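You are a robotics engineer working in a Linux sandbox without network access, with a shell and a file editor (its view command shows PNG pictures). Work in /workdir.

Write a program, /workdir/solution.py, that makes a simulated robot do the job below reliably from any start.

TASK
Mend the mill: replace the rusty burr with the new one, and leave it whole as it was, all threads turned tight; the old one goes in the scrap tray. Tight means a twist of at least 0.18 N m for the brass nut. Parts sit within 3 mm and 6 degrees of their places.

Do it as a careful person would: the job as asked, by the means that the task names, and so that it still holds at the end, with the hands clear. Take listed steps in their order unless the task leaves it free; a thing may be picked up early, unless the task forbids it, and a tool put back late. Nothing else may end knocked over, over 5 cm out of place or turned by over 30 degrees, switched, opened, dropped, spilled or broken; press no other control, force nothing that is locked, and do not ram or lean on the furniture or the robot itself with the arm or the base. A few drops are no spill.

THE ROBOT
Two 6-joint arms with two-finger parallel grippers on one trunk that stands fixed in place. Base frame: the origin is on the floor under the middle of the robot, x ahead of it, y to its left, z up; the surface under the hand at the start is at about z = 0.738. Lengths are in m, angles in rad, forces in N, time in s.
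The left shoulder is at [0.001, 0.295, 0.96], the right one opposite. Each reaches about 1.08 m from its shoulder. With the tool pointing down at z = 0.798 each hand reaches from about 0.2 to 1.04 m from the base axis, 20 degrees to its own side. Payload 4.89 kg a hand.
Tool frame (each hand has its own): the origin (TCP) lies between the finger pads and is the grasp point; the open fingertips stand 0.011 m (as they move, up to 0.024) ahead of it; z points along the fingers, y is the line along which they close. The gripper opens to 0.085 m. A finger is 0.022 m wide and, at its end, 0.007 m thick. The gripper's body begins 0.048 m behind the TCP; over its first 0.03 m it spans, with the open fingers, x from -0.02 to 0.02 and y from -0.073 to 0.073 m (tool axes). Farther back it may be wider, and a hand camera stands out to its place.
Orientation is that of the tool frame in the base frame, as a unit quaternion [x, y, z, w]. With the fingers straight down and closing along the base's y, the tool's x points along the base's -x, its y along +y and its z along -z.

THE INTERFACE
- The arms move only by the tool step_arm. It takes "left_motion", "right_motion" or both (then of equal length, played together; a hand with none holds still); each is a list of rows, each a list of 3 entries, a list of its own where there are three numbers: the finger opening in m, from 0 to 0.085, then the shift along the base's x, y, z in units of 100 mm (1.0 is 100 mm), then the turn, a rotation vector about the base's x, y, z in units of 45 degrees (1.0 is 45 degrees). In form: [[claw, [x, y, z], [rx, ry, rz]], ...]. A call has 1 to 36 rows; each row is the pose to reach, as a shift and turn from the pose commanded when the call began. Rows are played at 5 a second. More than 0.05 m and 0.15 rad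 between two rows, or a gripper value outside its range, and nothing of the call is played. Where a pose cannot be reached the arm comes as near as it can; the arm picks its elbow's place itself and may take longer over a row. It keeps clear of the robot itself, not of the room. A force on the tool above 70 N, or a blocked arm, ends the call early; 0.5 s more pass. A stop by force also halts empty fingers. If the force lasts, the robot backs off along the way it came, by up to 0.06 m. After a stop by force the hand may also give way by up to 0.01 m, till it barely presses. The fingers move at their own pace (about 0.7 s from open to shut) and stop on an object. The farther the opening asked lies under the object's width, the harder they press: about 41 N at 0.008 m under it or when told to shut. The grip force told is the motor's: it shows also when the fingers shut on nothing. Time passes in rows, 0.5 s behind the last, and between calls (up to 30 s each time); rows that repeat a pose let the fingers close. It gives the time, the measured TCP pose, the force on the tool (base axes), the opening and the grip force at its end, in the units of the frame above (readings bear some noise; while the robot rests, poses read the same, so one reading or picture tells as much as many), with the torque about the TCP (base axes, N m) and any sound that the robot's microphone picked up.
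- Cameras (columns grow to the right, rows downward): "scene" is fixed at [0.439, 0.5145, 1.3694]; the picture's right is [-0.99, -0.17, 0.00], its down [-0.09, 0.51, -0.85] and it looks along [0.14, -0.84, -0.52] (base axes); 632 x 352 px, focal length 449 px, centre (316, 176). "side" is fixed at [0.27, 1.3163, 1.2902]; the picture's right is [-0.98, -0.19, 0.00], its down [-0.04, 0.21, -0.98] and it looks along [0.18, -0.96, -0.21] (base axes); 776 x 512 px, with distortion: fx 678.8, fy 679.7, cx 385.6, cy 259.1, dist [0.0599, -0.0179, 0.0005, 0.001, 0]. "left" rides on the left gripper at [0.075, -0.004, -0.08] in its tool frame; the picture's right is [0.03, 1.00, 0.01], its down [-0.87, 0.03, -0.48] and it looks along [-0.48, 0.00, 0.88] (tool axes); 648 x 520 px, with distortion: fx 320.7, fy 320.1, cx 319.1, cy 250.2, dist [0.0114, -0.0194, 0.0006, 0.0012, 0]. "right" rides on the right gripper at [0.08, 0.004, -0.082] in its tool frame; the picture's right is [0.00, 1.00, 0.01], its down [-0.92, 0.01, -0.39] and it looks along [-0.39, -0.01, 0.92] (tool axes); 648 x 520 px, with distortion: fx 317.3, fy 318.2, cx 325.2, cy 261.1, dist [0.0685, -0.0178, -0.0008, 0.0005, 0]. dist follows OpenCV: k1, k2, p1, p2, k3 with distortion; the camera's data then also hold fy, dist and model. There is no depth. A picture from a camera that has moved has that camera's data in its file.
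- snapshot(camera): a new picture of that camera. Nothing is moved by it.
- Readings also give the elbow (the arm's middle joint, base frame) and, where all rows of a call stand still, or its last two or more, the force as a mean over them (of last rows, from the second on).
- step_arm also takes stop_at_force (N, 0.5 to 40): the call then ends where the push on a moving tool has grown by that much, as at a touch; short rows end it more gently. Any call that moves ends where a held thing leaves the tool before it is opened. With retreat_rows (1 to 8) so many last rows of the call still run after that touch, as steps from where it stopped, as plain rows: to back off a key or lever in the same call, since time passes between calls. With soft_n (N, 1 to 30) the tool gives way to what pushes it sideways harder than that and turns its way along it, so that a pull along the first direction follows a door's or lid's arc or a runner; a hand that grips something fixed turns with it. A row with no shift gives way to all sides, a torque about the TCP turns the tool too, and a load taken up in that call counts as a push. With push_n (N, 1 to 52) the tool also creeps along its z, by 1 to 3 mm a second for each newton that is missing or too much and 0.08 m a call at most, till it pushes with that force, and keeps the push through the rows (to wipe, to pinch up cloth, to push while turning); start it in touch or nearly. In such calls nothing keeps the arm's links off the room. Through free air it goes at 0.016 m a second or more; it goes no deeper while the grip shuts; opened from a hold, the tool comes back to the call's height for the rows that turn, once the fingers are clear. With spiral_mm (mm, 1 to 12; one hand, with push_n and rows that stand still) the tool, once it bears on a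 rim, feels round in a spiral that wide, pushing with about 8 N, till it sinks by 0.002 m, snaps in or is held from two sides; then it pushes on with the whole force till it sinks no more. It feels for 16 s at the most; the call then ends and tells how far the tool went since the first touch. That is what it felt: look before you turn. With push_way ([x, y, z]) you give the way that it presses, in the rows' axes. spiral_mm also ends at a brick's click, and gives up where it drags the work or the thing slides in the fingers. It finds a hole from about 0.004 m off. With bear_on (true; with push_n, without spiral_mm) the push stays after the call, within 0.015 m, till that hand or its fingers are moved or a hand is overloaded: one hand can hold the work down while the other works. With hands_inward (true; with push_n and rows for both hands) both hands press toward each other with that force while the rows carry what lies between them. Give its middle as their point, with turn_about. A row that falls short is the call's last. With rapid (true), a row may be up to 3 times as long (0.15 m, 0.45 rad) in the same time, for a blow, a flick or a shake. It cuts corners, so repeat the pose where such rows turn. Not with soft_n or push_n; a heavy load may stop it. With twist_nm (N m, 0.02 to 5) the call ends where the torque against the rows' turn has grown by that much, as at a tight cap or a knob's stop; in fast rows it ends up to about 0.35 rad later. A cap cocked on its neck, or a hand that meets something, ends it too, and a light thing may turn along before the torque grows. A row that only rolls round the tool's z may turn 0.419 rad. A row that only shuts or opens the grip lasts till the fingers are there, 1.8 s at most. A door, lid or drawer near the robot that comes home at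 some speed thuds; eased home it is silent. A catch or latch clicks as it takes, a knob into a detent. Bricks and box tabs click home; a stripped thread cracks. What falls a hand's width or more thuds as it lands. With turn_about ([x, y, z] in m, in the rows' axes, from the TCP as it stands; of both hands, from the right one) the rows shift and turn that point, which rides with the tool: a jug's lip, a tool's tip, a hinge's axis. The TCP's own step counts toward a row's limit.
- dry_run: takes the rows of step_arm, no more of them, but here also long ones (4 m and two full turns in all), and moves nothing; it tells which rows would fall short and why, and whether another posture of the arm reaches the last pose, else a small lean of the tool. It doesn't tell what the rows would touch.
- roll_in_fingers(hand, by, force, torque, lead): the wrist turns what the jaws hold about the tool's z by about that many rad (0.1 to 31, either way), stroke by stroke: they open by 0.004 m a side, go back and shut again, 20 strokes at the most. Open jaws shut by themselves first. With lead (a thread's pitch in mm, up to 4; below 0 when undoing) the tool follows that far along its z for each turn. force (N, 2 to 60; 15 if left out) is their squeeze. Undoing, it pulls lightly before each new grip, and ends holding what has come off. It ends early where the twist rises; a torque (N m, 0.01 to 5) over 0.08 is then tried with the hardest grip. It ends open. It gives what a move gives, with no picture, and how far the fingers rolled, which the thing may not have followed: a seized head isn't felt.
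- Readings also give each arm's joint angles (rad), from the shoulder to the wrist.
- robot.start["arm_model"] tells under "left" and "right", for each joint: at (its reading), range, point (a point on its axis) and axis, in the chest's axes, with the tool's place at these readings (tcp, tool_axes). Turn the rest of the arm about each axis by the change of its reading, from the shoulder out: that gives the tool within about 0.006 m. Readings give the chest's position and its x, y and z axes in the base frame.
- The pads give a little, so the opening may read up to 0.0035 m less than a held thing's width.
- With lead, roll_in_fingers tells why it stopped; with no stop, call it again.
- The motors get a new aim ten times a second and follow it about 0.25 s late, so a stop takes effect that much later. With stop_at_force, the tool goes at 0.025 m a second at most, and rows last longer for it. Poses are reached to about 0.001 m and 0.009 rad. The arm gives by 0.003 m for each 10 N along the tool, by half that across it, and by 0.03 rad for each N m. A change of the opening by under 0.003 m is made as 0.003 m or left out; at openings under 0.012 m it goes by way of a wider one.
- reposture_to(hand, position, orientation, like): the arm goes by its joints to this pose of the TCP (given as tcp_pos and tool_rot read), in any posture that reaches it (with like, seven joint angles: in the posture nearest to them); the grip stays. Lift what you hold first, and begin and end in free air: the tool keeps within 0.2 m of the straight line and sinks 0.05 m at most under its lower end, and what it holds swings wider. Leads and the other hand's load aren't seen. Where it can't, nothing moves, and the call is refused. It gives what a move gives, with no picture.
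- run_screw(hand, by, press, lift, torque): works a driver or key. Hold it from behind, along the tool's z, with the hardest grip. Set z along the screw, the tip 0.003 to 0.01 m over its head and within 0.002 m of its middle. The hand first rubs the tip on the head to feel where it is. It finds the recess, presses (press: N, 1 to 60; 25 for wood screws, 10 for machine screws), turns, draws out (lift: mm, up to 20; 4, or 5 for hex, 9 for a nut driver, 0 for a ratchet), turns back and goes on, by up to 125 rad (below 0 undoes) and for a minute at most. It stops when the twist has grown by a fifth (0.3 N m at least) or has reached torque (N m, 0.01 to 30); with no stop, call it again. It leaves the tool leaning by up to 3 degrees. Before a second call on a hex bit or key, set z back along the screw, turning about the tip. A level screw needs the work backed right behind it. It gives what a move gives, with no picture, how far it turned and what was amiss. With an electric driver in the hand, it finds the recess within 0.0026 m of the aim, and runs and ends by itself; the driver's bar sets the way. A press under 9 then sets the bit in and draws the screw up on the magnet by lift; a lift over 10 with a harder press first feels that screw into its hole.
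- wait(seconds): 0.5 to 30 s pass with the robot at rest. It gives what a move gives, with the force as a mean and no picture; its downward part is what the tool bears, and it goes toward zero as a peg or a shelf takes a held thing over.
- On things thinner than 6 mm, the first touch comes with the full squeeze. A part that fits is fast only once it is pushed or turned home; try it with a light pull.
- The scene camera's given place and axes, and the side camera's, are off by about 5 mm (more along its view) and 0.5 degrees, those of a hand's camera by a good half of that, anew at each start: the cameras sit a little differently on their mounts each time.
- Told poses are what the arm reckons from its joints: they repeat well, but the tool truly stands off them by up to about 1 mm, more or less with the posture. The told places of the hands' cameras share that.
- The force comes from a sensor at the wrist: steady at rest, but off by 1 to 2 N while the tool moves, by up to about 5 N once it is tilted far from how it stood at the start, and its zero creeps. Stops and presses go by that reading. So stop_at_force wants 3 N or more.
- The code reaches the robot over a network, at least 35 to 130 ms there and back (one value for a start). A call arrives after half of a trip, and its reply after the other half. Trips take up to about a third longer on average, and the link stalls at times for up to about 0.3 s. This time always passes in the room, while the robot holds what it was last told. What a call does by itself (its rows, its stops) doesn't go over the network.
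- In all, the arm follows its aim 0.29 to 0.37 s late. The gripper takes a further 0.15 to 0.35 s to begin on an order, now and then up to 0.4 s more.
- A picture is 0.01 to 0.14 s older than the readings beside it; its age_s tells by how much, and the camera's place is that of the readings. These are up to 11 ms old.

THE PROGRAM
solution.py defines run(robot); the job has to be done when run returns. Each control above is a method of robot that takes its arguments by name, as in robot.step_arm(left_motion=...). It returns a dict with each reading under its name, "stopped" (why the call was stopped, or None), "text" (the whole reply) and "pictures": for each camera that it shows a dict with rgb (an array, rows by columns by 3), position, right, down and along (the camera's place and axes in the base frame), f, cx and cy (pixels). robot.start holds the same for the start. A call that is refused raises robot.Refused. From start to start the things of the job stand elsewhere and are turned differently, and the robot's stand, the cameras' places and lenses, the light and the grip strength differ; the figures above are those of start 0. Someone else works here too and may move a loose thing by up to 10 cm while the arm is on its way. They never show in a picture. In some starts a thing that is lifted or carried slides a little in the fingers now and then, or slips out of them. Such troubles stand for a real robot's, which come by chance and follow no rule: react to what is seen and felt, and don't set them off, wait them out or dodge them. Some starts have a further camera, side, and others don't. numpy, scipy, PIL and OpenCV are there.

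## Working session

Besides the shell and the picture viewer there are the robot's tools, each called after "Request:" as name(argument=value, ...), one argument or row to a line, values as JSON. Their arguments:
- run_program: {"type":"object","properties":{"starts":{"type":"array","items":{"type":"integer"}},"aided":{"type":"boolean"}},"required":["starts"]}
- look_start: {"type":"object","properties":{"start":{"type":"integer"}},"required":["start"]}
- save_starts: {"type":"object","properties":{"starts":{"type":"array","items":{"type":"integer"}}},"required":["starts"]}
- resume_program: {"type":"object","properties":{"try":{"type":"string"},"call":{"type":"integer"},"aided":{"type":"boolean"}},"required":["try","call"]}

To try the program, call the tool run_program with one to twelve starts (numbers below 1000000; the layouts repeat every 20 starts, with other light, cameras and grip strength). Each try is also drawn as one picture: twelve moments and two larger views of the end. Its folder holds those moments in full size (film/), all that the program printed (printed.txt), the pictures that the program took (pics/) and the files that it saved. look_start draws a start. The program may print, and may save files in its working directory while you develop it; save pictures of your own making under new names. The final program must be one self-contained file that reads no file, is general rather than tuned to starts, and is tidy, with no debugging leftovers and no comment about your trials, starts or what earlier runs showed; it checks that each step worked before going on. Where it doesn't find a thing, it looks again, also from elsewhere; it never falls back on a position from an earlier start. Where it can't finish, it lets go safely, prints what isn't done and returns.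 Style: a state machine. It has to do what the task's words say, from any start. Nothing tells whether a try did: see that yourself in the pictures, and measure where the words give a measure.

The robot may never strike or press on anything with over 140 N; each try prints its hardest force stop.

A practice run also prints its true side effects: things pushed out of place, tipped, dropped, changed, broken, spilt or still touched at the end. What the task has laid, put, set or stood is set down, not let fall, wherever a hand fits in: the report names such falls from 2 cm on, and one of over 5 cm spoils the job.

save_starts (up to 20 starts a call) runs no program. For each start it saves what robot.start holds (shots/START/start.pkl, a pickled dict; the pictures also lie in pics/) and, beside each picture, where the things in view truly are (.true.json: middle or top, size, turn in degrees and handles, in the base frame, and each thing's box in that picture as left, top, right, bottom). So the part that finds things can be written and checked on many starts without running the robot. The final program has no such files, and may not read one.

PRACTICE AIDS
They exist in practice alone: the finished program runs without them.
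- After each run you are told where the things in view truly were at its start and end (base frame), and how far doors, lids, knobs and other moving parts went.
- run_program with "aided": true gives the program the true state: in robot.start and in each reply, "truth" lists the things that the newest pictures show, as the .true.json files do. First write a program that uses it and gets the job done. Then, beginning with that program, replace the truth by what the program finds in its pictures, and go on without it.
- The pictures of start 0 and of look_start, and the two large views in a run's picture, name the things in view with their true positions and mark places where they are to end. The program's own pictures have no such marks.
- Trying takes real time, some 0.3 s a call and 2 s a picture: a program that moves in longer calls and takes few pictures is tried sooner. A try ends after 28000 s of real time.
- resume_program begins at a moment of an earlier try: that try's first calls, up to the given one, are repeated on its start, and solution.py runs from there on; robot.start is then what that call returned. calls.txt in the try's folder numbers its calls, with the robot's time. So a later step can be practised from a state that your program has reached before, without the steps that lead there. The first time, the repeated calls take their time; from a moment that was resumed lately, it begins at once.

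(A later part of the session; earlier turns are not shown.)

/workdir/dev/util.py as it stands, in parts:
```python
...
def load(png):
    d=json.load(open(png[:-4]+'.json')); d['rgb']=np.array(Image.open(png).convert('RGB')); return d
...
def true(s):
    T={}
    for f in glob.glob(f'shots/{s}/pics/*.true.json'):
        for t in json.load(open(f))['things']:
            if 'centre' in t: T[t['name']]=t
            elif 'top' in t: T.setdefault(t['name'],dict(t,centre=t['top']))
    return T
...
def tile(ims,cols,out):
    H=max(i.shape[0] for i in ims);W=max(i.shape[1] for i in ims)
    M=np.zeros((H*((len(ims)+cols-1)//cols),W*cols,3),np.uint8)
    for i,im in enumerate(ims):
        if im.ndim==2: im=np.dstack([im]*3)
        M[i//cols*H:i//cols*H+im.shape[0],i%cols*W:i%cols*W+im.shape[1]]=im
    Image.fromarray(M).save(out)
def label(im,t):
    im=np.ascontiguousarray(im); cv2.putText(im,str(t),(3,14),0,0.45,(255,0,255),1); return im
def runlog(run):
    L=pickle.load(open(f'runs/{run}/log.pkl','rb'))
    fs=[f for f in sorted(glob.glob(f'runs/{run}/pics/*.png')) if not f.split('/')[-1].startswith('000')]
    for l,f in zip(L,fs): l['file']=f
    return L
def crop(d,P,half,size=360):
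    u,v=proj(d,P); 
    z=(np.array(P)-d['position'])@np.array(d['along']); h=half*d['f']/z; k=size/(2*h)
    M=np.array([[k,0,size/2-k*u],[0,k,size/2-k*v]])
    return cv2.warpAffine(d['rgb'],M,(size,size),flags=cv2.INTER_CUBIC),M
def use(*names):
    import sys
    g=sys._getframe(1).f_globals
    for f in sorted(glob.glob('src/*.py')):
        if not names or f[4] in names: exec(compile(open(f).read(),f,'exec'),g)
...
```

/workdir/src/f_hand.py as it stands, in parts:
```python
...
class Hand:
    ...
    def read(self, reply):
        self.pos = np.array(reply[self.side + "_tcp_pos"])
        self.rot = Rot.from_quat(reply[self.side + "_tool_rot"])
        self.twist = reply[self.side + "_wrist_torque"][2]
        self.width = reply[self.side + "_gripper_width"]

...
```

```bash
cd /workdir && cat src/g_job.py
```

```text
# ---------------------------------------------------------------- the job

ROUGH_TABLE = 0.738
BOX_HEIGHT, SHAFT_TIP, MILL_TOP, NUT_HEIGHT, TRAY_FLOOR = 74, 88, 104, 17, 4  # mm
LEAD = 1.25 * MM * Hand.SWING / np.pi  # how far one stroke of the wrist drives the nut
TIGHT, TIGHT_ENOUGH = 0.33, 0.24       # N m
SEEN = 0.3                             # least agreement of a part's edges with the pictures
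TRIES = 8                              # visits of one state for one part


class Job:
    """The state machine. Each state is a method that returns the next one."""

    def __init__(self, robot):
        self.robot = robot
        self.right, self.left = Hand(robot, "right"), Hand(robot, "left")
        self.hand = self.right
        self.mill = self.tray = self.grid = self.bare = None
        self.stack = list(WORN)  # the parts on the shaft, from the bottom up
        self.where = {}          # each part's pose as last seen
        self.part = None         # the part being dealt with
        self.hold = None         # its pose in the tool frame
        self.scrapped = self.tight = False

    def run(self):
        state, visits = self.find_mill, Counter()
        while state:
            visits[state, self.part] += 1
            if visits[state, self.part] > TRIES:
                return self.give_up()
            try:
                state = state()
            except (Trouble, self.robot.Refused) as trouble:
                print(f"{state.__name__}, {self.part.name if self.part else 'mill'}: {trouble}")
                state = self.recover
        print("The mill is mended and the rusty burr is in the scrap tray.")

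    # ------------------------------------------------------------ what is where

    @property
    def table(self):
        return self.level(-BOX_HEIGHT)

    def level(self, height):
        return self.mill.pos[2] + height * self.mill.unit

    def cruise(self, part=None):
        """The height at which the fingers, and a part in them, pass over the mill."""
        return self.level(MILL_TOP + 14 + (part.grip if part else 0)) + TIP

    def seat(self, part):
        return replace(self.mill, shape=part.shape, pos=at(self.mill.pos, self.level(part.seat)))

    def surroundings(self):
        """The mill and all parts but the one being dealt with."""
        return [self.mill, replace(self.mill, shape=SHAFT)] + [body for part, body in self.where.items() if part is not self.part]

    def held(self):
        hand = self.hand
        return replace(self.hold, pos=hand.pos + hand.rot.apply(self.hold.pos), rot=hand.rot * self.hold.rot)

    def note_hold(self, body):
        back = self.hand.rot.inv()
        self.hold = replace(body, pos=back.apply(body.pos - self.hand.pos), rot=back * body.rot)

    def tool_for(self, pos, yaw, pitch=0.0):
        """Where the TCP must be for the held part's foot to be at pos."""
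        return pos - attitude(yaw, pitch).apply(self.hold.pos)

    def fitting_yaw(self, turn, point):
        """The tool's yaw that turns a part as on the mill, if it is gripped at the given turn."""
        period = 2 * np.pi if self.part is BOWL else self.part.period
        return self.hand.wound(self.mill.yaw + turn, point, period)

    # ------------------------------------------------------------ looking

    def look_from(self, point, yaw, claw=0.085):
        point = self.hand.within_reach(point)
        self.hand.travel(point, self.hand.wound(yaw, point), claw=claw)
        return self.hand.look()

    def overviews(self):
        """Pictures of the table from one place after another around the mill."""
        for right, back, turn in ((140, -90, 0), (-160, -90, 0), (-150, 40, -1.2), (150, 40, 1.2), (-330, -60, 0), (330, -60, 0)):
            yield self.look_from(at(self.mill.world([right, back, 0]), self.table + 0.34), self.mill.yaw + np.pi / 2 + turn)

    def recognise(self, view, body, radius, turns=(0,)):
        """The part near the pose at which it is expected, or None."""
        others = self.surroundings()
        body = search([view], [body.moved(turn=turn * UP) for turn in turns], sideways(radius), others)
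        body = refine([view], body, others=others)
        return body if score([view], body, others) > SEEN else None

    def on_shaft(self, view, part, others):
        """The part as it sits on the shaft, at whatever height, or None."""
        seat = self.seat(part)
        turns = wrap(np.arange(part.guesses) * part.period / part.guesses, part.period)
        heights = np.arange(-1, SHAFT_TIP - part.seat + 2, 0.5)[:, None] * seat.unit * UP
        body = search([view], [seat.moved(turn=turn * UP) for turn in turns], heights, others)
        sag = [np.r_[0, 0, 0, body.rot.apply([0, 1, 0])]] * (part is HANDLE)
        body = refine([view], body, np.array([*np.eye(6)[[2, 5]], *sag]), others)
        return body if score([view], body, others) > SEEN else None

    def locate(self, part, views):
        """The loose part anywhere in the pictures, or None."""
        others, unit = self.surroundings(), self.mill.unit
        on_table = self.grid.room(~self.bare) < 0.06

        def allowed(points):
            taken = [apart(points, body.pos) < 0.025 for body in others]
            return self.grid.read(on_table, points) & ~np.any(taken, 0)

        best, best_score = None, SEEN
        for lie in part.lies:
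            height = lie.tilt.apply(lie.mark)[2] - lie.tilt.apply(part.shape.hull)[:, 2].min()
            for spot in spots(views, lie.tone, self.table + height * unit, lie.radius * unit, self.mill.pos, 0.5, allowed):
                showing = [view for view in views if view.framed(view.project(spot)) and view.unscreened(spot[None], others)[0]]
                showing = sorted(showing, key=lambda view: np.linalg.norm(view.eye - spot))[:3]
                rots = [spin(turn) * lie.tilt for turn in np.arange(part.guesses) * part.period / part.guesses]
                guesses = [Body(part.shape, spot - unit * rot.apply(lie.mark), rot, unit) for rot in rots]
                body = search(showing[:1], guesses, sideways((4 + lie.radius / 4) * MM, MM), others)
                body = refine(showing, body, others=others, reaches=(1.5, 1.0))
                agreement = score(showing, body, others)
                if agreement > best_score:
                    best, best_score = body, agreement
        return best

    def see_tray(self, views, near):
        """The middle of the blue tray, or None."""
        grid = Grid(near, 0.55, 3 * MM)
        layers, covered = np.array([grid.paint(view, blue, self.table + 0.02) for view in views]).swapaxes(0, 1)
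        patches, count = ndimage.label((layers * covered).sum(0) > 0.5 * np.maximum(covered.sum(0), 1))
        on_table = self.grid.room(~self.bare) < 0.1
        for patch in np.argsort(-np.bincount(patches.ravel())[1:])[:3] + 1:
            centre, size, _ = cv2.minAreaRect(grid.points[patches == patch][:, :2].astype(np.float32))
            if 0.08 < min(size) and max(size) < 0.22 and self.grid.read(on_table, at(centre, 0)):
                return at(centre, self.table + TRAY_FLOOR * MM)
        return None

    # ------------------------------------------------------------ states: getting to know the table

    def find_mill(self):
        """Look for the brass hopper, and take its crank's direction as the mill's."""
        self.left.travel(self.left.home, 0)
        views = [View(picture) for picture in self.robot.start["pictures"].values()]
        for y in (-0.1, 0.15, -0.35):
            views.append(self.look_from(np.array([0.5, y, ROUGH_TABLE + 0.39]), 0))
            for spot in spots(views, brass, ROUGH_TABLE + 0.12, 0.045, (0.6, 0), 0.5, count=3):
                view = self.look_from(at(spot - (0.02, 0, 0), ROUGH_TABLE + 0.36), 0)
                bowl = Body(HOPPER, at(spot, ROUGH_TABLE + BOX_HEIGHT * MM), STANDING)
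                bowl = search([view], [replace(bowl, unit=size * MM) for size in (0.92, 0.96, 1, 1.04, 1.08)], sideways(0.03, MM))
                cranks = [replace(bowl, shape=CRANK, pos=bowl.world(HANDLE.seat * UP), rot=spin(turn))
                          for turn in np.radians(range(0, 360, 2))]
                crank = search([view], cranks, sideways(MM, MM))
                bowl = replace(bowl, rot=crank.rot)
                if score([view], bowl, [crank]) > 0.2 and score([view], crank) > 0.15:
                    self.mill = replace(bowl, shape=BOX)
                    return self.measure_mill
        raise Trouble("it is not to be seen")

    def measure_mill(self):
        """Fit the mill and the camera's mount to pictures from all round, and feel for its height."""
        def build(numbers):
            x, y, z, yaw, unit, slack, sag, play = numbers
            self.mill = Body(BOX, np.array([x, y, z]), spin(yaw), unit)
            crank = self.seat(HANDLE).moved(turn=self.mill.rot.apply([0, sag, play]))
            return [self.seat(BOWL), crank, self.seat(CAP).moved(slack * UP), self.mill]

        def heighten(by):
            numbers[2] += by
            hand.mount[:3] += by * views[0].axes @ UP
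            return build(numbers)

        hand, views = self.right, []
        numbers = np.r_[self.mill.pos, self.mill.yaw, self.mill.unit, 0, 0, 0]
        for round_of_views in (((60, -50, 240, 0), (-100, -50, 240, 0)), ((0, 0, 155, -2.1), (0, 0, 155, 0), (0, 0, 155, 2.1))):
            for *place, turn in round_of_views:
                views.append(self.look_from(self.mill.world(place), hand.middle_yaw(self.mill.pos) + turn))
            numbers = adjust(views, build, numbers, [0.02, 0.02, 0.02, 0.1, 0.05 * MM, 2 * MM, 0.05, 0.05])
            bodies = heighten(-hand.mount[:3] @ views[0].axes @ UP)  # pictures cannot tell the camera's height
            if min(score(views, body, bodies) for body in bodies[:3]) < SEEN:
                self.mill = None
                raise Trouble("the pictures of it do not agree")
        top = bodies[2].world(NUT_HEIGHT * UP) + TIP * UP
        hand.fly(top + 0.02 * UP, hand.middle_yaw(top), claw=0.0)
        if not hand.feel(top - 0.015 * UP, force=5, step=MM):
            raise Trouble("the fingers did not meet the nut")
        self.where = dict(zip(WORN[1:], heighten(hand.pos[2] - top[2])))
        self.where[RUSTY] = self.seat(RUSTY)
        return self.map_table

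    def map_table(self):
        """Find the bare parts of the table, the tray and the new burr."""
        grid = self.grid = Grid(self.mill.pos, 0.6, 4 * MM)
        views, seen_bare = [], False
        for view in self.overviews():
            views.append(view)
            layer, covered = grid.paint(view, bare, self.table)
            patches, _ = ndimage.label(grid.room(grid.room((layer > 0.99) & covered) < 0.02) < 0.02)
            seen_bare |= (patches > 0) & (np.bincount(patches.ravel())[patches] * grid.cell ** 2 > 0.04)
            patches, _ = ndimage.label(seen_bare)
            self.bare = seen_bare & (patches == np.bincount(patches[seen_bare], minlength=1).argmax())
            if len(views) >= 4:
                self.tray, burr = self.see_tray(views, self.mill.pos), self.locate(NEW, views)
                if self.tray is not None and burr:
                    self.where[NEW] = burr
                    return self.choose
        raise Trouble("the scrap tray or the new burr is not to be seen")

    # ------------------------------------------------------------ states: choosing and fetching

    def choose(self):
        """Take the mill apart down to the rusty burr, scrap that, and build the mill up again."""
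        if RUSTY in self.stack:
            self.part = self.stack[-1]
            return self.unscrew if self.part is CAP else self.pick
        if not self.scrapped:
            self.part = RUSTY
        elif self.stack != MENDED:
            self.part = MENDED[len(self.stack)]
        else:
            return self.inspect if self.tight else self.screw
        return self.pick

    def use(self, hand):
        if hand is not self.hand:
            self.hand.travel(self.hand.home, 0)
            self.hand = hand
        if not hand.mount.any():
            views = [self.look_from(self.mill.world([0, 0, 190]), hand.middle_yaw(self.mill.pos) + turn) for turn in (-1, 1)]
            adjust(views, lambda _: [self.mill] + [self.where[part] for part in self.stack], [], [])

    def crowding(self, tcp, yaw, opening):
        """How close the hand would come to the things around it on its way down to tcp."""
        gap = opening / MM / 2
        rim = [(x, side * y, z) for x, y, z in ((11, gap + 8, 24), (-11, gap + 8, 24), (13, gap + 22, 5), (-13, gap + 22, 5),
                                               (20, 68, -30), (-20, 68, -30), (-42, 15, -65), (42, 15, -65),
                                               (75, 30, -60), (105, 25, -60)) for side in (-1, 1)]
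        rim = tcp + attitude(yaw).apply(rim) * MM
        things = np.concatenate([body.world(body.shape.hull) for body in self.surroundings()])
        gaps = np.hypot(apart(rim[:, None], things), np.maximum(rim[:, None, 2] - things[:, 2], 0)).min(1)
        off_bare = self.grid.read(self.grid.room(~self.bare), rim)
        return ramp(-gaps.min(), -0.03, 0) + 3 * off_bare.max()

    def grip_yaw(self, body, tcp, opening):
        """The yaw with most room for the hand, of those that the wrist can bring onto the mill."""
        hand = self.hand

        def cost(turn):
            yaw = hand.wound(body.yaw + turn, tcp)
            here = abs(yaw - hand.middle_yaw(tcp))
            there = abs(self.fitting_yaw(turn, self.mill.pos) - hand.middle_yaw(self.mill.pos))
            return self.crowding(tcp, yaw, opening) + 0.02 * here + 9 * (here > 2.9) + 0.5 * (there > hand.SWING)

        return hand.wound(body.yaw + min(self.part.grip_turns, key=cost), tcp)

    def grip_point(self, body):
        return body.world(self.part.grip * UP) + TIP * UP

    def straddle(self, yaw, opening):
        """Come down around the part, looking on the way whether it is still there."""
        hand, part = self.hand, self.part
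        body = self.where[part]
        hand.travel(at(body.pos, self.cruise()), yaw, claw=opening)
        if part not in self.stack:
            turn = yaw - body.yaw
            for radius, turns in ((0.012, np.linspace(-0.4, 0.4, 9)), (0.003, np.linspace(-0.4, 0.4, 9))):
                body = self.recognise(hand.look(), body, radius, turns)
                if not body:
                    raise Trouble("it is no longer where it was")
                yaw += wrap(body.yaw + turn - yaw) if part.grip_turns != ANY_TURN else 0
                hand.fly(self.grip_point(body) + (0.05 if radius > 0.01 else 0.025) * UP, yaw)
            self.where[part] = body
        if hand.feel(self.grip_point(body), force=10, step=0.004):
            raise Trouble("the fingers met something")
        if part not in self.stack and not self.recognise(hand.look(), body, 0.002):
            raise Trouble("it is not between the fingers")

    def pick(self):
        part, body = self.part, self.where[self.part]
        above = at(body.pos, self.cruise(part))
        if not self.right.reaches(above) and not self.left.reaches(above):
            raise Trouble("it is out of reach")
        self.use(self.right if self.right.reaches(above) else self.left)
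        hand, width = self.hand, part.neck * body.unit
        self.straddle(self.grip_yaw(body, self.grip_point(body), width + 0.018), width + 0.018)
        hand.grip(width)
        self.note_hold(self.where[part])
        if part in self.stack:
            self.draw_off()
        if part is RUSTY:
            return self.scrap
        turned = self.fitting_yaw(hand.yaw - self.held().yaw, self.mill.pos) - hand.middle_yaw(self.mill.pos)
        return self.fit if self.scrapped and hand is self.right and abs(turned) < hand.SWING else self.park

    def draw_off(self):
        """Lift the held part until it is clear of the shaft."""
        hand = self.hand
        if hand.feel(hand.aim + (self.level(SHAFT_TIP + 6) - self.held().pos[2]) * UP, force=20, step=0.004):
            raise Trouble("it sticks on the shaft")
        self.stack = [part for part in self.stack if part is not self.part]

    def unscrew(self):
        """Undo the nut stroke by stroke until a light pull lifts it."""
        hand, width = self.hand, CAP.neck * self.mill.unit
        middle, seated = hand.middle_yaw(self.mill.pos), self.grip_point(self.seat(CAP))
        self.straddle(middle - hand.SWING, width + 0.012)
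        rise = self.where[CAP].pos[2] - self.level(CAP.seat)
        for _ in range(12):
            hand.grip(width)
            rise = min(rise + LEAD, 9 * MM)
            hand.move(seated + rise * UP)
            hand.move(yaw=middle + hand.SWING, turn=0.3)
            self.note_hold(self.seat(CAP).moved(rise * UP))
            if rise > 6.5 * MM and not hand.move(hand.aim + 0.01 * UP, step=MM, stop_at_force=6):
                self.stack.remove(CAP)
                return self.park
            hand.release(0.01)
            hand.move(seated + rise * UP)
            hand.move(yaw=middle - hand.SWING, turn=0.38)
        raise Trouble("it does not come off")

    # ------------------------------------------------------------ states: putting away

    def free_place(self):
        """A place near the mill with bare table around it, for the foot of the held part."""
        grid = self.grid
        free = self.bare & (apart(grid.points, self.tray) > 0.08)
        for body in self.surroundings():
            for point in body.world(body.shape.hull[::25]):
                free &= apart(grid.points, point) > 0.01
        room, lying = grid.room(free), self.seat(self.part)
        ends = lying.world(lying.shape.hull[::25]) - lying.pos
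        clear = np.minimum(room, 0.05 + np.min([grid.read(room, grid.points + end) for end in ends], 0))
        behind = self.mill.local(grid.points)[..., 1] * self.mill.unit
        cost = apart(grid.points, self.mill.pos) - 4 * np.minimum(clear, 0.1) + 2 * np.maximum(behind, 0)
        above = grid.points + (self.cruise(self.part) + 0.06) * UP
        cost[~(self.right.reaches(above) & self.hand.reaches(above))] = np.inf
        return at(grid.points.reshape(-1, 3)[cost.argmin()], self.table)

    def set_down(self, place):
        """Lower the held part until it stands at the place, let go, and see that it stays."""
        hand = self.hand
        tcp = self.tool_for(place, hand.yaw)
        hand.fly(tcp + 0.04 * UP, step=0.025)
        early = hand.feel(tcp + 0.012 * UP, force=8, step=0.005)
        if early or not hand.feel(tcp - 0.01 * UP):
            return False
        body = self.held()
        self.where[self.part] = replace(body, pos=at(body.pos, place[2]), rot=spin(body.yaw))
        hand.release()
        hand.fly(tcp + 0.05 * UP, step=0.02)
        body = self.recognise(hand.look(), self.where[self.part], 0.005, np.linspace(-0.2, 0.2, 5))
        if not body:
            raise Trouble("it is not standing where it was set down")
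        self.where[self.part] = body
        return True

    def park(self):
        hand, place = self.hand, self.free_place()
        middle = hand.middle_yaw(place)
        yaw = np.clip(self.fitting_yaw(hand.yaw - self.held().yaw, place), middle - hand.SWING, middle + hand.SWING)
        hand.travel(at(place, self.cruise(self.part)), yaw)
        if self.set_down(place):
            return self.choose
        self.bare &= apart(self.grid.points, place) > 0.03
        return self.park

    def scrap(self):
        """Carry the rusty burr over the tray, wherever that is by now, and set it down in the middle."""
        hand = self.hand
        view = self.look_from(at(self.tray, self.cruise(RUSTY)), hand.middle_yaw(self.tray), claw=None)
        tray = self.see_tray([view], self.tray)
        if tray is None:
            return self.park
        moved, self.tray = apart(tray, self.tray) > 0.015, tray
        if moved or not self.set_down(tray):
            return self.scrap
        return self.check_scrap

    def check_scrap(self):
        burr = self.where[RUSTY]
        view = self.look_from(at(burr.pos, self.table + 0.3), self.hand.middle_yaw(burr.pos))
        tray = self.see_tray([view], burr.pos)
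        self.scrapped = tray is not None and apart(tray, burr.pos) < 0.04
        return self.choose

    # ------------------------------------------------------------ states: building up

    def check_hold(self):
        """Measure how the part sits in the fingers by now; false if it hangs askew."""
        view, expected = self.hand.look(), self.held()
        guesses = [expected.moved(-slid * MM * UP, turn * UP) for slid in (0, 3, 6) for turn in (-0.1, 0, 0.1)]
        loose = refine([view], search([view], guesses, sideways(3 * MM)), ANY_WAY)
        upright = replace(loose, rot=spin(loose.yaw))
        top = self.part.shape.hull[:, 2].max() * UP
        body = refine([view], upright.moved(loose.world(top) - upright.world(top)), UPRIGHT)
        if abs(body.pos[2] - expected.pos[2]) < 1.5 * MM:
            body = refine([view], search([view], [replace(body, pos=expected.pos)], sideways(3 * MM)))
        self.note_hold(body)
        return score([view], body) > SEEN and loose.axis[2] > np.cos(0.07)

    def fit(self):
        """Thread the held part onto the shaft, feeling for the bore and the pins where it catches."""
        hand, part, seat = self.hand, self.part, self.seat(self.part)

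        def aim():
            if part is CAP:
                yaw = hand.middle_yaw(seat.pos) + hand.SWING
            else:
                yaw = self.fitting_yaw(hand.yaw - self.held().yaw, seat.pos)
            return self.tool_for(seat.pos, yaw), yaw

        over_tip = (SHAFT_TIP - part.seat) * seat.unit * UP
        tcp, yaw = aim()
        hand.travel(at(tcp, self.cruise(part)), yaw)
        hand.fly(tcp + over_tip + 0.014 * UP, step=0.01)
        if not self.check_hold():
            return self.park
        tcp, yaw = aim()
        hand.fly(tcp + over_tip + 0.004 * UP, yaw, step=0.005)
        home = 10.5 * MM if part is CAP else 4 * MM
        for attempt, nudge in enumerate(np.radians([0, 1.5, -1.5, 4, -4, 8, -8])):
            if attempt:
                hand.move(at(tcp, hand.pos[2] + 2 * MM), yaw + nudge)
            hand.feel(tcp - 2 * MM * UP, force=8)
            if hand.pos[2] > tcp[2] + home:
                hand.spiral()
                hand.feel(at(hand.pos, tcp[2] - 2 * MM), force=8)
            if hand.pos[2] < tcp[2] + home:
                self.where[part] = seat.moved(max(hand.pos[2] - tcp[2], 0) * UP)
                hand.release(0.012)
                return self.check_fit
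        self.draw_off()
        return self.park

    def check_fit(self):
        hand, part = self.hand, self.part
        hand.travel(at(self.mill.pos, max(self.grip_point(self.seat(part))[2] + 0.03, self.level(SHAFT_TIP))), hand.yaw)
        body = self.on_shaft(hand.look(), part, self.surroundings())
        if not body:
            raise Trouble("it is not to be seen on the shaft")
        self.where[part] = body
        self.stack.append(part)
        gap, turned = body.pos[2] - self.level(part.seat), wrap(body.yaw - self.mill.yaw, part.period)
        seated = part is CAP or gap < 3 * MM and (part is NEW or abs(turned) < 0.1)
        return self.choose if seated else self.pick

    def screw(self):
        """Run the nut down stroke by stroke, and then turn it on in small steps until it is tight."""
        hand, width = self.hand, CAP.neck * self.mill.unit
        middle, seated = hand.middle_yaw(self.mill.pos), self.grip_point(self.seat(CAP))
        self.straddle(middle + hand.SWING, width + 0.012)
        rise = self.where[CAP].pos[2] - self.level(CAP.seat)
        for _ in range(14):
            idle = hand.twist
            hand.grip(width)
            rise = max(rise - LEAD, 0)
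            hand.move(seated + rise * UP)
            if hand.move(yaw=middle - hand.SWING, turn=0.3 if rise > 2.5 * MM else 0.12, twist_nm=0.12):
                twists = [0, 0]
                while len(twists) < 20 and twists[-1] < TIGHT and hand.yaw > middle - hand.SWING - 0.3:
                    hand.move(yaw=hand.yaw - 0.035)
                    twists.append(hand.twist - idle)
                self.tight = min(twists[-2:]) > TIGHT_ENOUGH or twists[-1] >= TIGHT
            hand.release(0.01)
            if self.tight:
                return self.choose
            hand.move(yaw=middle + hand.SWING, turn=0.38)
        raise Trouble("it does not get tight")

    def inspect(self):
        """See that everything sits as it should, and take the hands away."""
        view = self.look_from(self.mill.world([0, 0, 155]), self.mill.yaw + np.pi / 2)
        for part in MENDED[1:]:
            body = self.on_shaft(view, part, [self.seat(other) for other in MENDED if other is not part])
            if not body or body.pos[2] > self.level(part.seat + 2) or abs(wrap(body.yaw - self.mill.yaw, part.period)) > 0.1:
                raise Trouble(f"the {part.name} is not in its place")
        self.hand.travel(self.hand.home, 0)
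        return None

    # ------------------------------------------------------------ states: when something goes wrong

    def let_go(self):
        """Lower what the hand holds until it bears, open the fingers and rise clear."""
        hand = self.hand
        if hand.held_width:
            hand.feel(at(hand.aim, self.table + TIP), force=8, step=0.004)
        hand.held_width = None
        hand.move(claw=max(hand.claw, 0.04), hold=2)
        hand.move(at(hand.aim, max(hand.aim[2], self.cruise() if self.mill else 0)), step=0.02)

    def recover(self):
        self.let_go()
        if not self.where:
            return self.find_mill
        return self.find_part if self.part else self.map_table

    def find_part(self):
        """Look for the part on the shaft and on the table, from more and more places."""
        part, last = self.part, self.hand.pos
        self.use(self.right)
        self.stack = [other for other in self.stack if other is not part]
        if apart(last, self.mill.pos) < 0.04:
            view = self.look_from(self.mill.world([0, 0, 190]), self.mill.yaw + np.pi / 2)
            body = self.on_shaft(view, part, self.surroundings())
            if body and self.scrapped:
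                return self.check_fit
            if body:
                self.where[part] = body
                self.stack.append(part)
                return self.choose
        views = []
        nearby = self.look_from(at(last, self.table + 0.3), self.mill.yaw + np.pi / 2)
        for view in itertools.chain([nearby], self.overviews()):
            views.append(view)
            body = self.locate(part, views)
            if body:
                turn = body.yaw - self.where[part].yaw
                self.where[part] = body.moved(turn=(wrap(turn, part.period) - turn) * UP)
                return self.check_scrap if part is RUSTY else self.choose
        raise Trouble("it is not to be seen")

    def give_up(self):
        try:
            self.let_go()
            self.hand.travel(self.hand.home, 0)
        except (Trouble, self.robot.Refused) as trouble:
            print(f"The hand could not be taken away: {trouble}")
        undone = [f"the {part.name} is not on the mill" for part in MENDED if part not in self.stack]
        undone += ["the rusty burr is not in the scrap tray"] * (not self.scrapped)
        undone += ["the nut has not been tightened"] * (not self.tight)
        print("Not finished: " + "; ".join(undone or ["the mill did not pass the last look"]) + ".")


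def run(robot):
    Job(robot).run()
```

```bash
cd /workdir && cat dev/trace.py dev/mk.sh dev/ed.py dev/rep.py dev/common.py dev/util.py; ls runs | tail -30
```

```text
# ---- development trace
import pickle, time, functools
np.set_printoptions(suppress=True,linewidth=200,precision=4)
def note(*a):
    with open('notes.txt','a') as f: print(*a,file=f)
LOG=[]; CUR={}
def B(b): return 'None' if b is None else '%s yaw %.1f tilt %.1f'%(b.pos.round(4),np.degrees(b.yaw),np.degrees(np.arccos(np.clip(b.axis[2],-1,1))))
def pk(b): return None if b is None else (b.pos,b.rot.as_quat(),b.unit)
def dump(J): return dict(mill=pk(J.mill),tray=J.tray,stack=[p.name for p in J.stack],where={p.name:pk(b) for p,b in J.where.items()},part=J.part and J.part.name,hold=pk(J.hold),scrapped=J.scrapped,tight=J.tight)
def _wrap(cls,name,after=None,before=None):
    f=getattr(cls,name)
    @functools.wraps(f)
    def g(self,*a,**k):
        if before: before(self,*a,**k)
        r=f(self,*a,**k)
        if after: after(self,r,*a,**k)
        return r
    setattr(cls,name,g)
def _look(h,v):
    J=CUR['job']; LOG.append(dict(side=h.side,pos=h.pos,rot=h.rot.as_quat(),w=h.width,mount=h.mount.copy(),state=CUR.get('state'),t=CUR['t'],job=dump(J)))
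    pickle.dump(LOG,open('log.pkl','wb')); note('    look',len(LOG)-1)
    if J.bare is not None: np.save('bare.npy',J.bare)
def _read(h,r,reply):
    CUR['t']=reply['time_s']; CUR['F']=reply[h.side+'_force']
    if reply.get('heard'): note('    HEARD',reply['heard'],reply['time_s'])
    s=reply['stopped']
    if s and not any(w in s for w in ('as much as was asked','torque grew')): note('    STOP',reply['time_s'],h.pos,s[:110])
_wrap(Hand,'look',_look); _wrap(Hand,'read',_read)
_wrap(Hand,'feel',lambda h,r,p,**k: note('    feel',r,((h.pos-p)*1e3).round(1),CUR['F']))
_wrap(Hand,'spiral',lambda h,r: note('    SPIRAL',h.pos))
_wrap(Hand,'release',None,lambda h,*a: abs(h.twist)>0.1 and note('    twist',h.twist))
_score=score
def score(*a,**k):
    r=_score(*a,**k); CUR.setdefault('sc',[]).append(round(float(r),2)); return r
for n in ('recognise','on_shaft','locate'): _wrap(Job,n,lambda J,r,*a,n=n,**k: note('   ',n,B(r),CUR.pop('sc',None)),lambda J,*a,**k: CUR.pop('sc',None))
_wrap(Job,'see_tray',lambda J,r,*a: note('    tray',r))
_wrap(Job,'check_hold',lambda J,r: note('    hold',r,CUR['h0'],'->',(J.hold.pos*1e3).round(1),B(J.held()),CUR.pop('sc',None)),lambda J: CUR.update(h0=(J.hold.pos*1e3).round(1)))
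def _state(n):
    def f(J):
        CUR.update(job=J,state=n); note('%.0f'%CUR['t'],n.upper(),J.part and J.part.name,'cpu %.0f'%time.process_time())
        if n=='map_table': note('    mill',B(J.mill),round(J.mill.unit*1e3,4),'table %.4f'%J.table,(J.right.mount*1e3).round(1),CUR.pop('sc',None))
    return f
for n in 'find_mill measure_mill map_table pick unscrew park scrap check_scrap fit check_fit screw inspect recover find_part find_tray stand_up give_up'.split():
    if hasattr(Job,n): _wrap(Job,n,None,_state(n))
cd /workdir; cat src/*.py "$@" > solution.py; python3 -c "import runpy; runpy.run_path('solution.py')"; wc -l solution.py
def sub(f,*pairs):
    f='/workdir/src/'+[x for x in __import__('os').listdir('/workdir/src') if x[0]==f][0]; s=open(f).read()
    for a,b in zip(pairs[::2],pairs[1::2]):
        assert s.count(a)==1,(s.count(a),a); s=s.replace(a,b)
    open(f,'w').write(s)
def method(f,name,new):
    import re
    f='/workdir/src/'+[x for x in __import__('os').listdir('/workdir/src') if x[0]==f][0]; s=open(f).read()
    m=re.search(r'^( *)def %s\(.*?\n(?=\n+(?:\1[^ \n]|[^ \n])|\Z)'%name,s,re.S|re.M); assert m,name
    open(f,'w').write(s[:m.start()]+new.lstrip('\n')+s[m.end()+(0 if new else 1):])
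import sys,glob,re
mins={}
for d in sorted(glob.glob('runs/%s_*'%sys.argv[1])):
    out=[]; st=''
    for l in open(d+'/notes.txt'):
        if l[0]!=' ': st=' '.join(l.split()[1:-2])
        if re.search(r'STOP|SPIRAL|HEARD|GIVE|STAND|hold False|(recognise|shaft) None|tray None',l): out.append('   ['+st+'] '+l.strip()[:int(sys.argv[2]) if sys.argv[2:] else 110])
        m=re.match(r' +(recognise|on_shaft|locate|hold) (?!None).*(\[[-0-9., ]*\])$',l)
        if m: v=eval(m[2]); mins.setdefault((st,m[1]),[]).append(max(v) if m[1]=='locate' else v[-1])
        m=re.match(r' +hold \w+ \[(.*?)\] -> \[(.*?)\]',l)
        if m and max(abs(float(a)-float(b)) for a,b in zip(m[1].split(),m[2].split()))>1.3: out.append('   ['+st+'] '+l.strip()[:110])
        if 'twist' in l: tw=l.split()[-1]
        if ' mill ' in l: mill=''
    print(d[5:],mill,tw); print('\n'.join(out[:14]),end='\n' if out else '')
print({k[0]+'/'+k[1][:3]:min(v) for k,v in mins.items()})
def mkview(l,mount=None):
    return View(load(l['file']),np.zeros(6) if mount is None else mount,[Body(fingers(l['w']),l['pos'],Rot.from_quat(l['rot']))])
SH={'hopper':HOPPER,'brass nut':NUT,'iron crank':CRANK,'new burr':BURR,'rusty burr':BURR}
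def tbody(T,name,s):
    t=T[name]; p=at(t['centre'],t['foot_top_z'][0]); yaw=np.radians(t['yaw'])
    if name=='iron crank': p=p-heading(yaw)*0.0432*s
    return Body(SH[name],p,spin(yaw),MM*s)
def tscale(L): return L[0]['truth']['iron crank']['size'][0]/0.1072
PARTS={p.name:p for p in WORN+[NEW]}
def unpk(t,shape): return None if t is None else Body(shape,t[0],Rot.from_quat(t[1]),t[2])
def restore(run,k):
    L=runlog(run); l=L[k]
    class R: start=start(0)
    J=Job(R); d=l['job']; J.mill=unpk(d['mill'],BOX); J.tray=d['tray']; J.stack=[PARTS[n] for n in d['stack']]; J.where={PARTS[n]:unpk(b,PARTS[n].shape) for n,b in d['where'].items()}
    J.part=PARTS.get(d['part']); J.hold=J.part and unpk(d['hold'],J.part.shape); J.scrapped=d['scrapped']
    J.hand=getattr(J,l['side']); h=J.hand; h.pos=l['pos']; h.rot=Rot.from_quat(l['rot']); h.width=l['w']; h.mount=l['mount']; h.take_as_commanded()
    J.grid=Grid(J.mill.pos,0.6,4*MM); J.bare=np.load(f'runs/{run}/bare.npy')
    return J,L
def lv(l): return mkview(l,l['mount'])
import json,glob,pickle,numpy as np,cv2
from PIL import Image
def load(png):
    d=json.load(open(png[:-4]+'.json')); d['rgb']=np.array(Image.open(png).convert('RGB')); return d
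def start(s): return pickle.load(open(f'shots/{s}/start.pkl','rb'))
def true(s):
    T={}
    for f in glob.glob(f'shots/{s}/pics/*.true.json'):
        for t in json.load(open(f))['things']:
            if 'centre' in t: T[t['name']]=t
            elif 'top' in t: T.setdefault(t['name'],dict(t,centre=t['top']))
    return T
def proj(d,P):
    R=np.array([d['right'],d['down'],d['along']]); q=(np.asarray(P)-np.array(d['position']))@R.T
    z=np.maximum(q[...,2],1e-3); x=q[...,0]/z;y=q[...,1]/z
    k1,k2,p1,p2,k3=d.get('dist',[0]*5); r=x*x+y*y; g=1+k1*r+k2*r*r+k3*r**3
    u=(x*g+2*p1*x*y+p2*(r+2*x*x))*d['f']+d['cx']; v=(y*g+p1*(r+2*y*y)+2*p2*x*y)*d.get('fy',d['f'])+d['cy']
    u=np.where(r>3,-1e4,u)
    return np.stack([u,v],-1)
def samp(d,P):
    uv=proj(d,P).astype(np.float32); return cv2.remap(d['rgb'],uv[...,0],uv[...,1],cv2.INTER_CUBIC)
def tile(ims,cols,out):
    H=max(i.shape[0] for i in ims);W=max(i.shape[1] for i in ims)
    M=np.zeros((H*((len(ims)+cols-1)//cols),W*cols,3),np.uint8)
    for i,im in enumerate(ims):
        if im.ndim==2: im=np.dstack([im]*3)
        M[i//cols*H:i//cols*H+im.shape[0],i%cols*W:i%cols*W+im.shape[1]]=im
    Image.fromarray(M).save(out)
def label(im,t):
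    im=np.ascontiguousarray(im); cv2.putText(im,str(t),(3,14),0,0.45,(255,0,255),1); return im
def runlog(run):
    L=pickle.load(open(f'runs/{run}/log.pkl','rb'))
    fs=[f for f in sorted(glob.glob(f'runs/{run}/pics/*.png')) if not f.split('/')[-1].startswith('000')]
    for l,f in zip(L,fs): l['file']=f
    return L
def crop(d,P,half,size=360):
    u,v=proj(d,P); 
    z=(np.array(P)-d['position'])@np.array(d['along']); h=half*d['f']/z; k=size/(2*h)
    M=np.array([[k,0,size/2-k*u],[0,k,size/2-k*v]])
    return cv2.warpAffine(d['rgb'],M,(size,size),flags=cv2.INTER_CUBIC),M
def use(*names):
    import sys
    g=sys._getframe(1).f_globals
    for f in sorted(glob.glob('src/*.py')):
        if not names or f[4] in names: exec(compile(open(f).read(),f,'exec'),g)
def overlay(view,bodies,P,half,size=480,others=()):
    d=view.picture; u,v=view.project(np.array(P,float))
    z=(np.array(P)-d['position'])@np.array(d['along']); k=size/(2*half*d['f']/z)
    M=np.array([[k,0,size/2-k*u],[0,k,size/2-k*v]]); im=cv2.warpAffine(d['rgb'],M,(size,size),flags=cv2.INTER_CUBIC)
    for b in bodies:
        for p in view.outline(b,[o for o in list(bodies)+list(others) if o is not b]).pixels:
            cv2.circle(im,tuple(np.round((M[:,:2]@p+M[:,2])*8).astype(int)),6,(0,255,0),-1,cv2.LINE_AA,3)
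    return im
np.set_printoptions(suppress=True,linewidth=200,precision=3)
009_start0
010_start0
011_start0
012_start0
013_start1
013_start2
013_start3
014_start1
015_start1
015_start2
015_start3
015_start4
015_start5
015_start7
016_start100
016_start101
016_start102
016_start107
017_start103
017_start104
017_start105
017_start106
017_start108
017_start109
017_start110
017_start111
017_start112
017_start113
017_start114
017_start115
```

```bash
cd /workdir && python3 dev/rep.py 017 130; ls runs/017_start105 runs/017_start105/film | head -40
```

```text
017_start103  0.34
   [PARK crank] STOP 233.0 [ 0.3869 -0.0198  0.8157] stopped in row 9 (right hand): the held thing left the tool; the commanded pose is now the me
017_start104  0.48
   [FIT crank] hold False [-0.4 -0.4 30.6] -> [-0.1 -0.2 30.6] [0.5617 0.1424 0.9306] yaw -76.1 tilt 0.0 [0.18]
   [PARK crank] recognise None [0.18]
   [FIT crank] hold False [-0.2 -0.  30.1] -> [ 2.1 -0.  28. ] [0.5598 0.1423 0.933 ] yaw -69.5 tilt 0.0 [0.19]
   [FIT crank] hold False [-0.2 -0.  30.1] -> [ 2.1 -0.  28. ] [0.5598 0.1423 0.933 ] yaw -69.5 tilt 0.0 [0.19]
   [PARK crank] recognise None [0.21]
017_start105  0.48
   [PARK crank] STOP 215.4 [0.5016 0.2836 0.7888] stopped in row 4 (right hand): the held thing left the tool; the commanded pose is now the measu
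   [FIT new burr] STOP 311.4 [0.4473 0.1505 0.8805] stopped in row 5 (right hand): the held thing left the tool; the commanded pose is now the measu
   [FIT new burr] HEARD thud 339.2
   [FIT new burr] STOP 339.2 [0.5888 0.1419 0.9762] stopped in row 9 (right hand): the held thing left the tool; the commanded pose is now the measu
   [GIVE_UP new burr] 564 GIVE_UP new burr cpu 56
017_start106  0.36
   [PICK rusty burr] STOP 277.6 [ 0.6298 -0.2273  0.8909] stopped in row 8 (right hand): the held thing left the tool; the commanded pose is now the me
   [FIT brass nut] hold True [-0.1 -0.1 27.3] -> [ 0.2  0.1 30. ] [ 0.6299 -0.2277  0.919 ] yaw -98.4 tilt 0.0 [0.53]
017_start108  0.36
   [PARK brass nut] HEARD thud, thud 179.5
   [PARK brass nut] STOP 179.5 [ 0.5145 -0.2707  0.9671] stopped in row 12 (right hand): the held thing left the tool; the commanded pose is now the m
   [FIT new burr] HEARD thud 295.2
   [FIT new burr] STOP 295.2 [ 0.7028 -0.0229  0.9783] stopped in row 8 (right hand): the held thing left the tool; the commanded pose is now the me
   [PICK hopper] recognise None [-0.0]
   [FIT hopper] hold True [ 0.3  0.3 73. ] -> [ 0.9  0.2 77.4] [ 0.6067 -0.2242  0.9187] yaw -107.1 tilt 0.0 [0.55]
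   [PICK brass nut] recognise None [0.28]
   [PICK brass nut] recognise None [0.3]
   [FIT brass nut] hold False [-0.  0. 28.] -> [18.3 -0.4  3.3] [ 0.6232 -0.2306  0.9482] yaw 120.0 tilt 0.0 [0.09]
   [FIT brass nut] hold False [-0.  0. 28.] -> [18.3 -0.4  3.3] [ 0.6232 -0.2306  0.9482] yaw 120.0 tilt 0.0 [0.09]
   [GIVE_UP brass nut] 581 GIVE_UP brass nut cpu 24
017_start109  0.41
017_start110  0.41
   [PARK crank] HEARD thud 260.7
   [PARK crank] STOP 260.7 [ 0.5321 -0.156   0.8564] stopped in row 6 (right hand): the held thing left the tool; the commanded pose is now the me
   [FIT new burr] HEARD thud 464.2
   [FIT new burr] STOP 464.2 [ 0.6809 -0.0324  0.9895] stopped in row 8 (right hand): the held thing left the tool; the commanded pose is now the me
   [FIND_PART new burr] on_shaft None [0.12]
   [GIVE_UP new burr] 721 GIVE_UP new burr cpu 118
017_start111  0.33
   [PARK crank] HEARD thud 196.1
   [PARK crank] STOP 196.1 [0.5663 0.0631 0.8114] stopped in row 8 (right hand): the held thing left the tool; the commanded pose is now the measu
   [FIT brass nut] hold True [-0.1  0.1 27.8] -> [-0.1  0.2 29.5] [ 0.6743 -0.0968  0.9142] yaw -112.4 tilt 0.0 [0.6]
017_start112  0.33
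   [FIT new burr] STOP 276.1 [0.6179 0.1972 0.9211] stopped in row 6 (right hand): the held thing left the tool; the commanded pose is now the measu
   [GIVE_UP new burr] 536 GIVE_UP new burr cpu 54
017_start113  0.33
   [FIT crank] hold False [-0.1  0.  29.8] -> [ 0.7  0.  29.8] [ 0.5568 -0.1078  0.9134] yaw -100.8 tilt 0.0 [0.22]
   [PARK crank] recognise None [0.16]
   [PICK crank] recognise None [0.06]
   [GIVE_UP crank] 565 GIVE_UP crank cpu 30
017_start114  0.35
017_start115  0.31
{'MAP_TABLE None/loc': 0.35, 'PARK brass nut/rec': 0.6, 'FIND_PART crank/loc': 0.3, 'PARK hopper/rec': 0.61, 'SCRAP rusty burr/rec': 0.59, 'PICK new burr/rec': 0.34, 'FIT new burr/hol': 0.47, 'CHECK_FIT new burr/on_': 0.36, 'PICK hopper/rec': 0.53, 'FIT hopper/hol': 0.52, 'CHECK_FIT hopper/on_': 0.54, 'PICK crank/rec': 0.55, 'FIT crank/hol': 0.18, 'CHECK_FIT crank/on_': 0.33, 'PICK brass nut/rec': 0.3, 'FIT brass nut/hol': 0.09, 'CHECK_FIT brass nut/on_': 0.6, 'INSPECT brass nut/on_': 0.54, 'PARK crank/rec': 0.6, 'FIND_PART new burr/loc': 0.33, 'FIND_PART rusty burr/on_': 0.42, 'FIND_PART brass nut/loc': 0.47, 'FIND_PART hopper/loc': 0.57, 'PARK new burr/rec': 0.47}
runs/017_start105:
bare.npy
calls.txt
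film
film.png
log.pkl
notes.txt
pics
printed.txt
solution.py

runs/017_start105/film:
00_0s.png
01_29s.png
02_52s.png
03_87s.png
04_112s.png
05_142s.png
06_177s.png
07_221s.png
08_278s.png
09_390s.png
10_485s.png
11_571s.png
```

```bash
cd /workdir && python3 - <<'E'
import json
d=json.load(open('shots/0/pics/000_right.true.json'))
print(list(d.keys()))
for t in d['things'][:12]: print(t)
E
grep -n -A14 "FIND_PART brass nut" runs/017_start108/notes.txt | head -90 | cut -c1-170; grep -n -A7 "FIND_PART crank" runs/017_start110/notes.txt | cut -c1-170 | head -40
```

```text
['time_s', 'things']
{'name': 'new burr', 'centre': [0.679, -0.006, 0.756], 'size': [0.038, 0.038, 0.036], 'yaw': 97.0, 'tilt': 0, 'foot_top_z': [0.738, 0.774], 'box': [575, 284, 598, 295]}
{'name': 'hopper', 'centre': [0.587, -0.115, 0.845], 'size': [0.092, 0.092, 0.066], 'yaw': -105.0, 'tilt': 0, 'foot_top_z': [0.812, 0.878], 'box': [527, 209, 625, 293]}
{'name': 'iron crank', 'centre': [0.577, -0.157, 0.896], 'size': [0.107, 0.023, 0.037], 'yaw': -105.0, 'tilt': 0, 'foot_top_z': [0.878, 0.915], 'box': [505, 235, 603, 273]}
{'name': 'brass nut', 'centre': [0.587, -0.115, 0.9], 'size': [0.025, 0.025, 0.017], 'yaw': -105.0, 'tilt': 0, 'foot_top_z': [0.891, 0.908], 'box': [588, 257, 624, 284]}
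{'name': 'rusty burr', 'centre': [0.587, -0.115, 0.83], 'size': [0.038, 0.038, 0.036], 'yaw': -105.0, 'tilt': 0, 'foot_top_z': [0.812, 0.848], 'box': [547, 231, 575, 247]}
{'name': 'scrap tray', 'top': [0.544, -0.423, 0.742], 'size': [0.127, 0.095], 'yaw': -89.0}
{'name': 'scrap tray', 'centre': [0.544, -0.423, 0.752], 'size': [0.14, 0.109, 0.029], 'yaw': -89.0, 'tilt': 0, 'foot_top_z': [0.738, 0.767], 'box': [257, 156, 361, 237]}
25:182 FIND_PART brass nut cpu 6
26-    look 11
27-    locate [ 0.3976 -0.2205  0.7448] yaw 8.5 tilt 0.0 [0.62, 0.0, 0.0, 0.08, 0.2, 0.19]
28-187 PICK crank cpu 6
29-    feel False [ 0.3 -0.   0.1] [-0.1, -0.1, -0.1]
30-    feel False [ 0.1 -0.3 -0.1] [0.0, 0.0, -1.4]
31-196 PARK crank cpu 6
32-    feel False [0.2 0.1 0.1] [0.0, 0.1, -1.0]
33-    feel True [ 0.4  0.2 10.6] [0.6, -0.3, 0.5]
34-    look 12
35-    recognise [ 0.5071 -0.0559  0.7448] yaw -104.9 tilt 0.0 [0.6]
36-211 PICK hopper cpu 6
37-    feel False [ 0.1  0.1 -0.7] [-0.4, 0.2, 0.0]
38-    feel False [-0.4 -0.1 -0.3] [-0.3, -0.1, -2.9]
39-228 PARK hopper cpu 6
--
138:447 FIND_PART brass nut cpu 19
139-    look 43
140-    locate [ 0.3967 -0.2205  0.7448] yaw -0.0 tilt 0.0 [0.47, 0.0, 0.0, 0.0, 0.21, 0.15]
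141-456 PICK brass nut cpu 19
142-    look 44
143-    recognise [ 0.3972 -0.2205  0.7448] yaw -70.5 tilt 0.0 [0.58]
144-    look 45
145-    recognise [ 0.3989 -0.2218  0.7448] yaw -1.5 tilt 0.0 [0.45]
146-    feel False [-0.1  0.1 -0.5] [-0.2, 0.2, -0.1]
147-    look 46
148-    recognise None [0.3]
149-468 RECOVER brass nut cpu 20
150:473 FIND_PART brass nut cpu 20
151-    look 47
152-    locate [ 0.3967 -0.2203  0.7448] yaw -10.1 tilt 0.0 [0.55, 0.0, 0.0, 0.0, 0.15, 0.0]
153-480 PICK brass nut cpu 20
154-    look 48
155-    recognise [ 0.3974 -0.2206  0.7448] yaw 4.2 tilt 0.0 [0.58]
156-    look 49
157-    recognise [ 0.3989 -0.2216  0.7448] yaw 35.5 tilt 0.0 [0.45]
158-    feel False [-0.  -0.   0.4] [-0.4, 0.0, -0.1]
159-    look 50
160-    recognise [ 0.3999 -0.2223  0.7448] yaw 89.3 tilt 0.0 [0.3]
161-495 FIT brass nut cpu 21
162-    look 51
163-    hold False [-0.  0. 28.] -> [18.3 -0.4  3.3] [ 0.6232 -0.2306  0.9482] yaw 120.0 tilt 0.0 [0.09]
164-502 PARK brass nut cpu 21
33:264 FIND_PART crank cpu 6
34-    look 12
35-    locate None [0.24, 0.21, 0.2, 0.0, 0.0, 0.0]
36-    look 13
37-    locate None [0.21, 0.13, 0.0, 0.18, 0.27, 0.0]
38-    look 14
39-    locate None [0.21, 0.13, 0.0, 0.22, 0.15, 0.0]
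40-    look 15
--
49:357 FIND_PART crank cpu 70
50-    look 19
51-    locate [0.8692 0.1516 0.7489] yaw -110.8 tilt 0.0 [0.24, 0.0, 0.0, 0.3, 0.0, 0.0]
52-359 PICK hopper cpu 74
53-    feel False [ 0.4 -0.2 -0. ] [-0.3, -0.3, 0.0]
54-    feel False [ 0.6 -0.5  0.3] [-0.5, -0.1, -4.2]
55-379 PARK hopper cpu 74
56-    feel True [-0.1  0.3  9.7] [-0.9, 0.2, -1.6]
```

```bash
cd /workdir && cat > dev/u1.py <<'E'
import sys; sys.path.insert(0,'dev')
from util import *
use(); exec(open('dev/common.py').read())
ims=[]
L=runlog('017_start108')
for k in (11,44,45,46): ims.append(label(crop(load(L[k]['file']),[0.3976,-0.2205,0.753],0.03,300)[0],k))
L=runlog('017_start110')
for k in (12,13,14,15): ims.append(label(cv2.resize(load(L[k]['file'])['rgb'][:,64:584],(300,300),interpolation=cv2.INTER_AREA),k))
tile(ims,4,'v/u1.png')
E
python3 dev/u1.py; grep -n "FIND_PART\|look" runs/017_start105/notes.txt | sed -n 20,45p | tr '\n' ' '; grep -n -A2 "FIND_PART new" runs/017_start11[02]/notes.txt | grep look | head -20 | cut -c10- | tr '\n' ' '
```

```text
59:    look 18 62:    look 19 67:314 FIND_PART new burr cpu 11 68:    look 20 71:    look 21 73:    look 22 76:    look 23 82:342 FIND_PART new burr cpu 12 83:    look 24 85:    look 25 87:    look 26 89:    look 27 91:    look 28 93:    look 29 95:    look 30 98:377 FIND_PART new burr cpu 19 99:    look 31 101:    look 32 103:    look 33 105:    look 34 107:    look 35 109:    look 36 111:    look 37 114:409 FIND_PART new burr cpu 25 115:    look 38 117:    look 39 start110/notes.txt-88-    look 27 start110/notes.txt-106-    look 35 start110/notes.txt-122-    look 42 start110/notes.txt-138-    look 49 start110/notes.txt-154-    look 56 start110/notes.txt-170-    look 63 start110/notes.txt-186-    look 70 start110/notes.txt-202-    look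 77 start112/notes.txt-67-    look 20 start112/notes.txt-83-    look 27 start112/notes.txt-99-    look 34 start112/notes.txt-115-    look 41 start112/notes.txt-131-    look 48 start112/notes.txt-147-    look 55 start112/notes.txt-163-    look 62 start112/notes.txt-179-    look 69 
```

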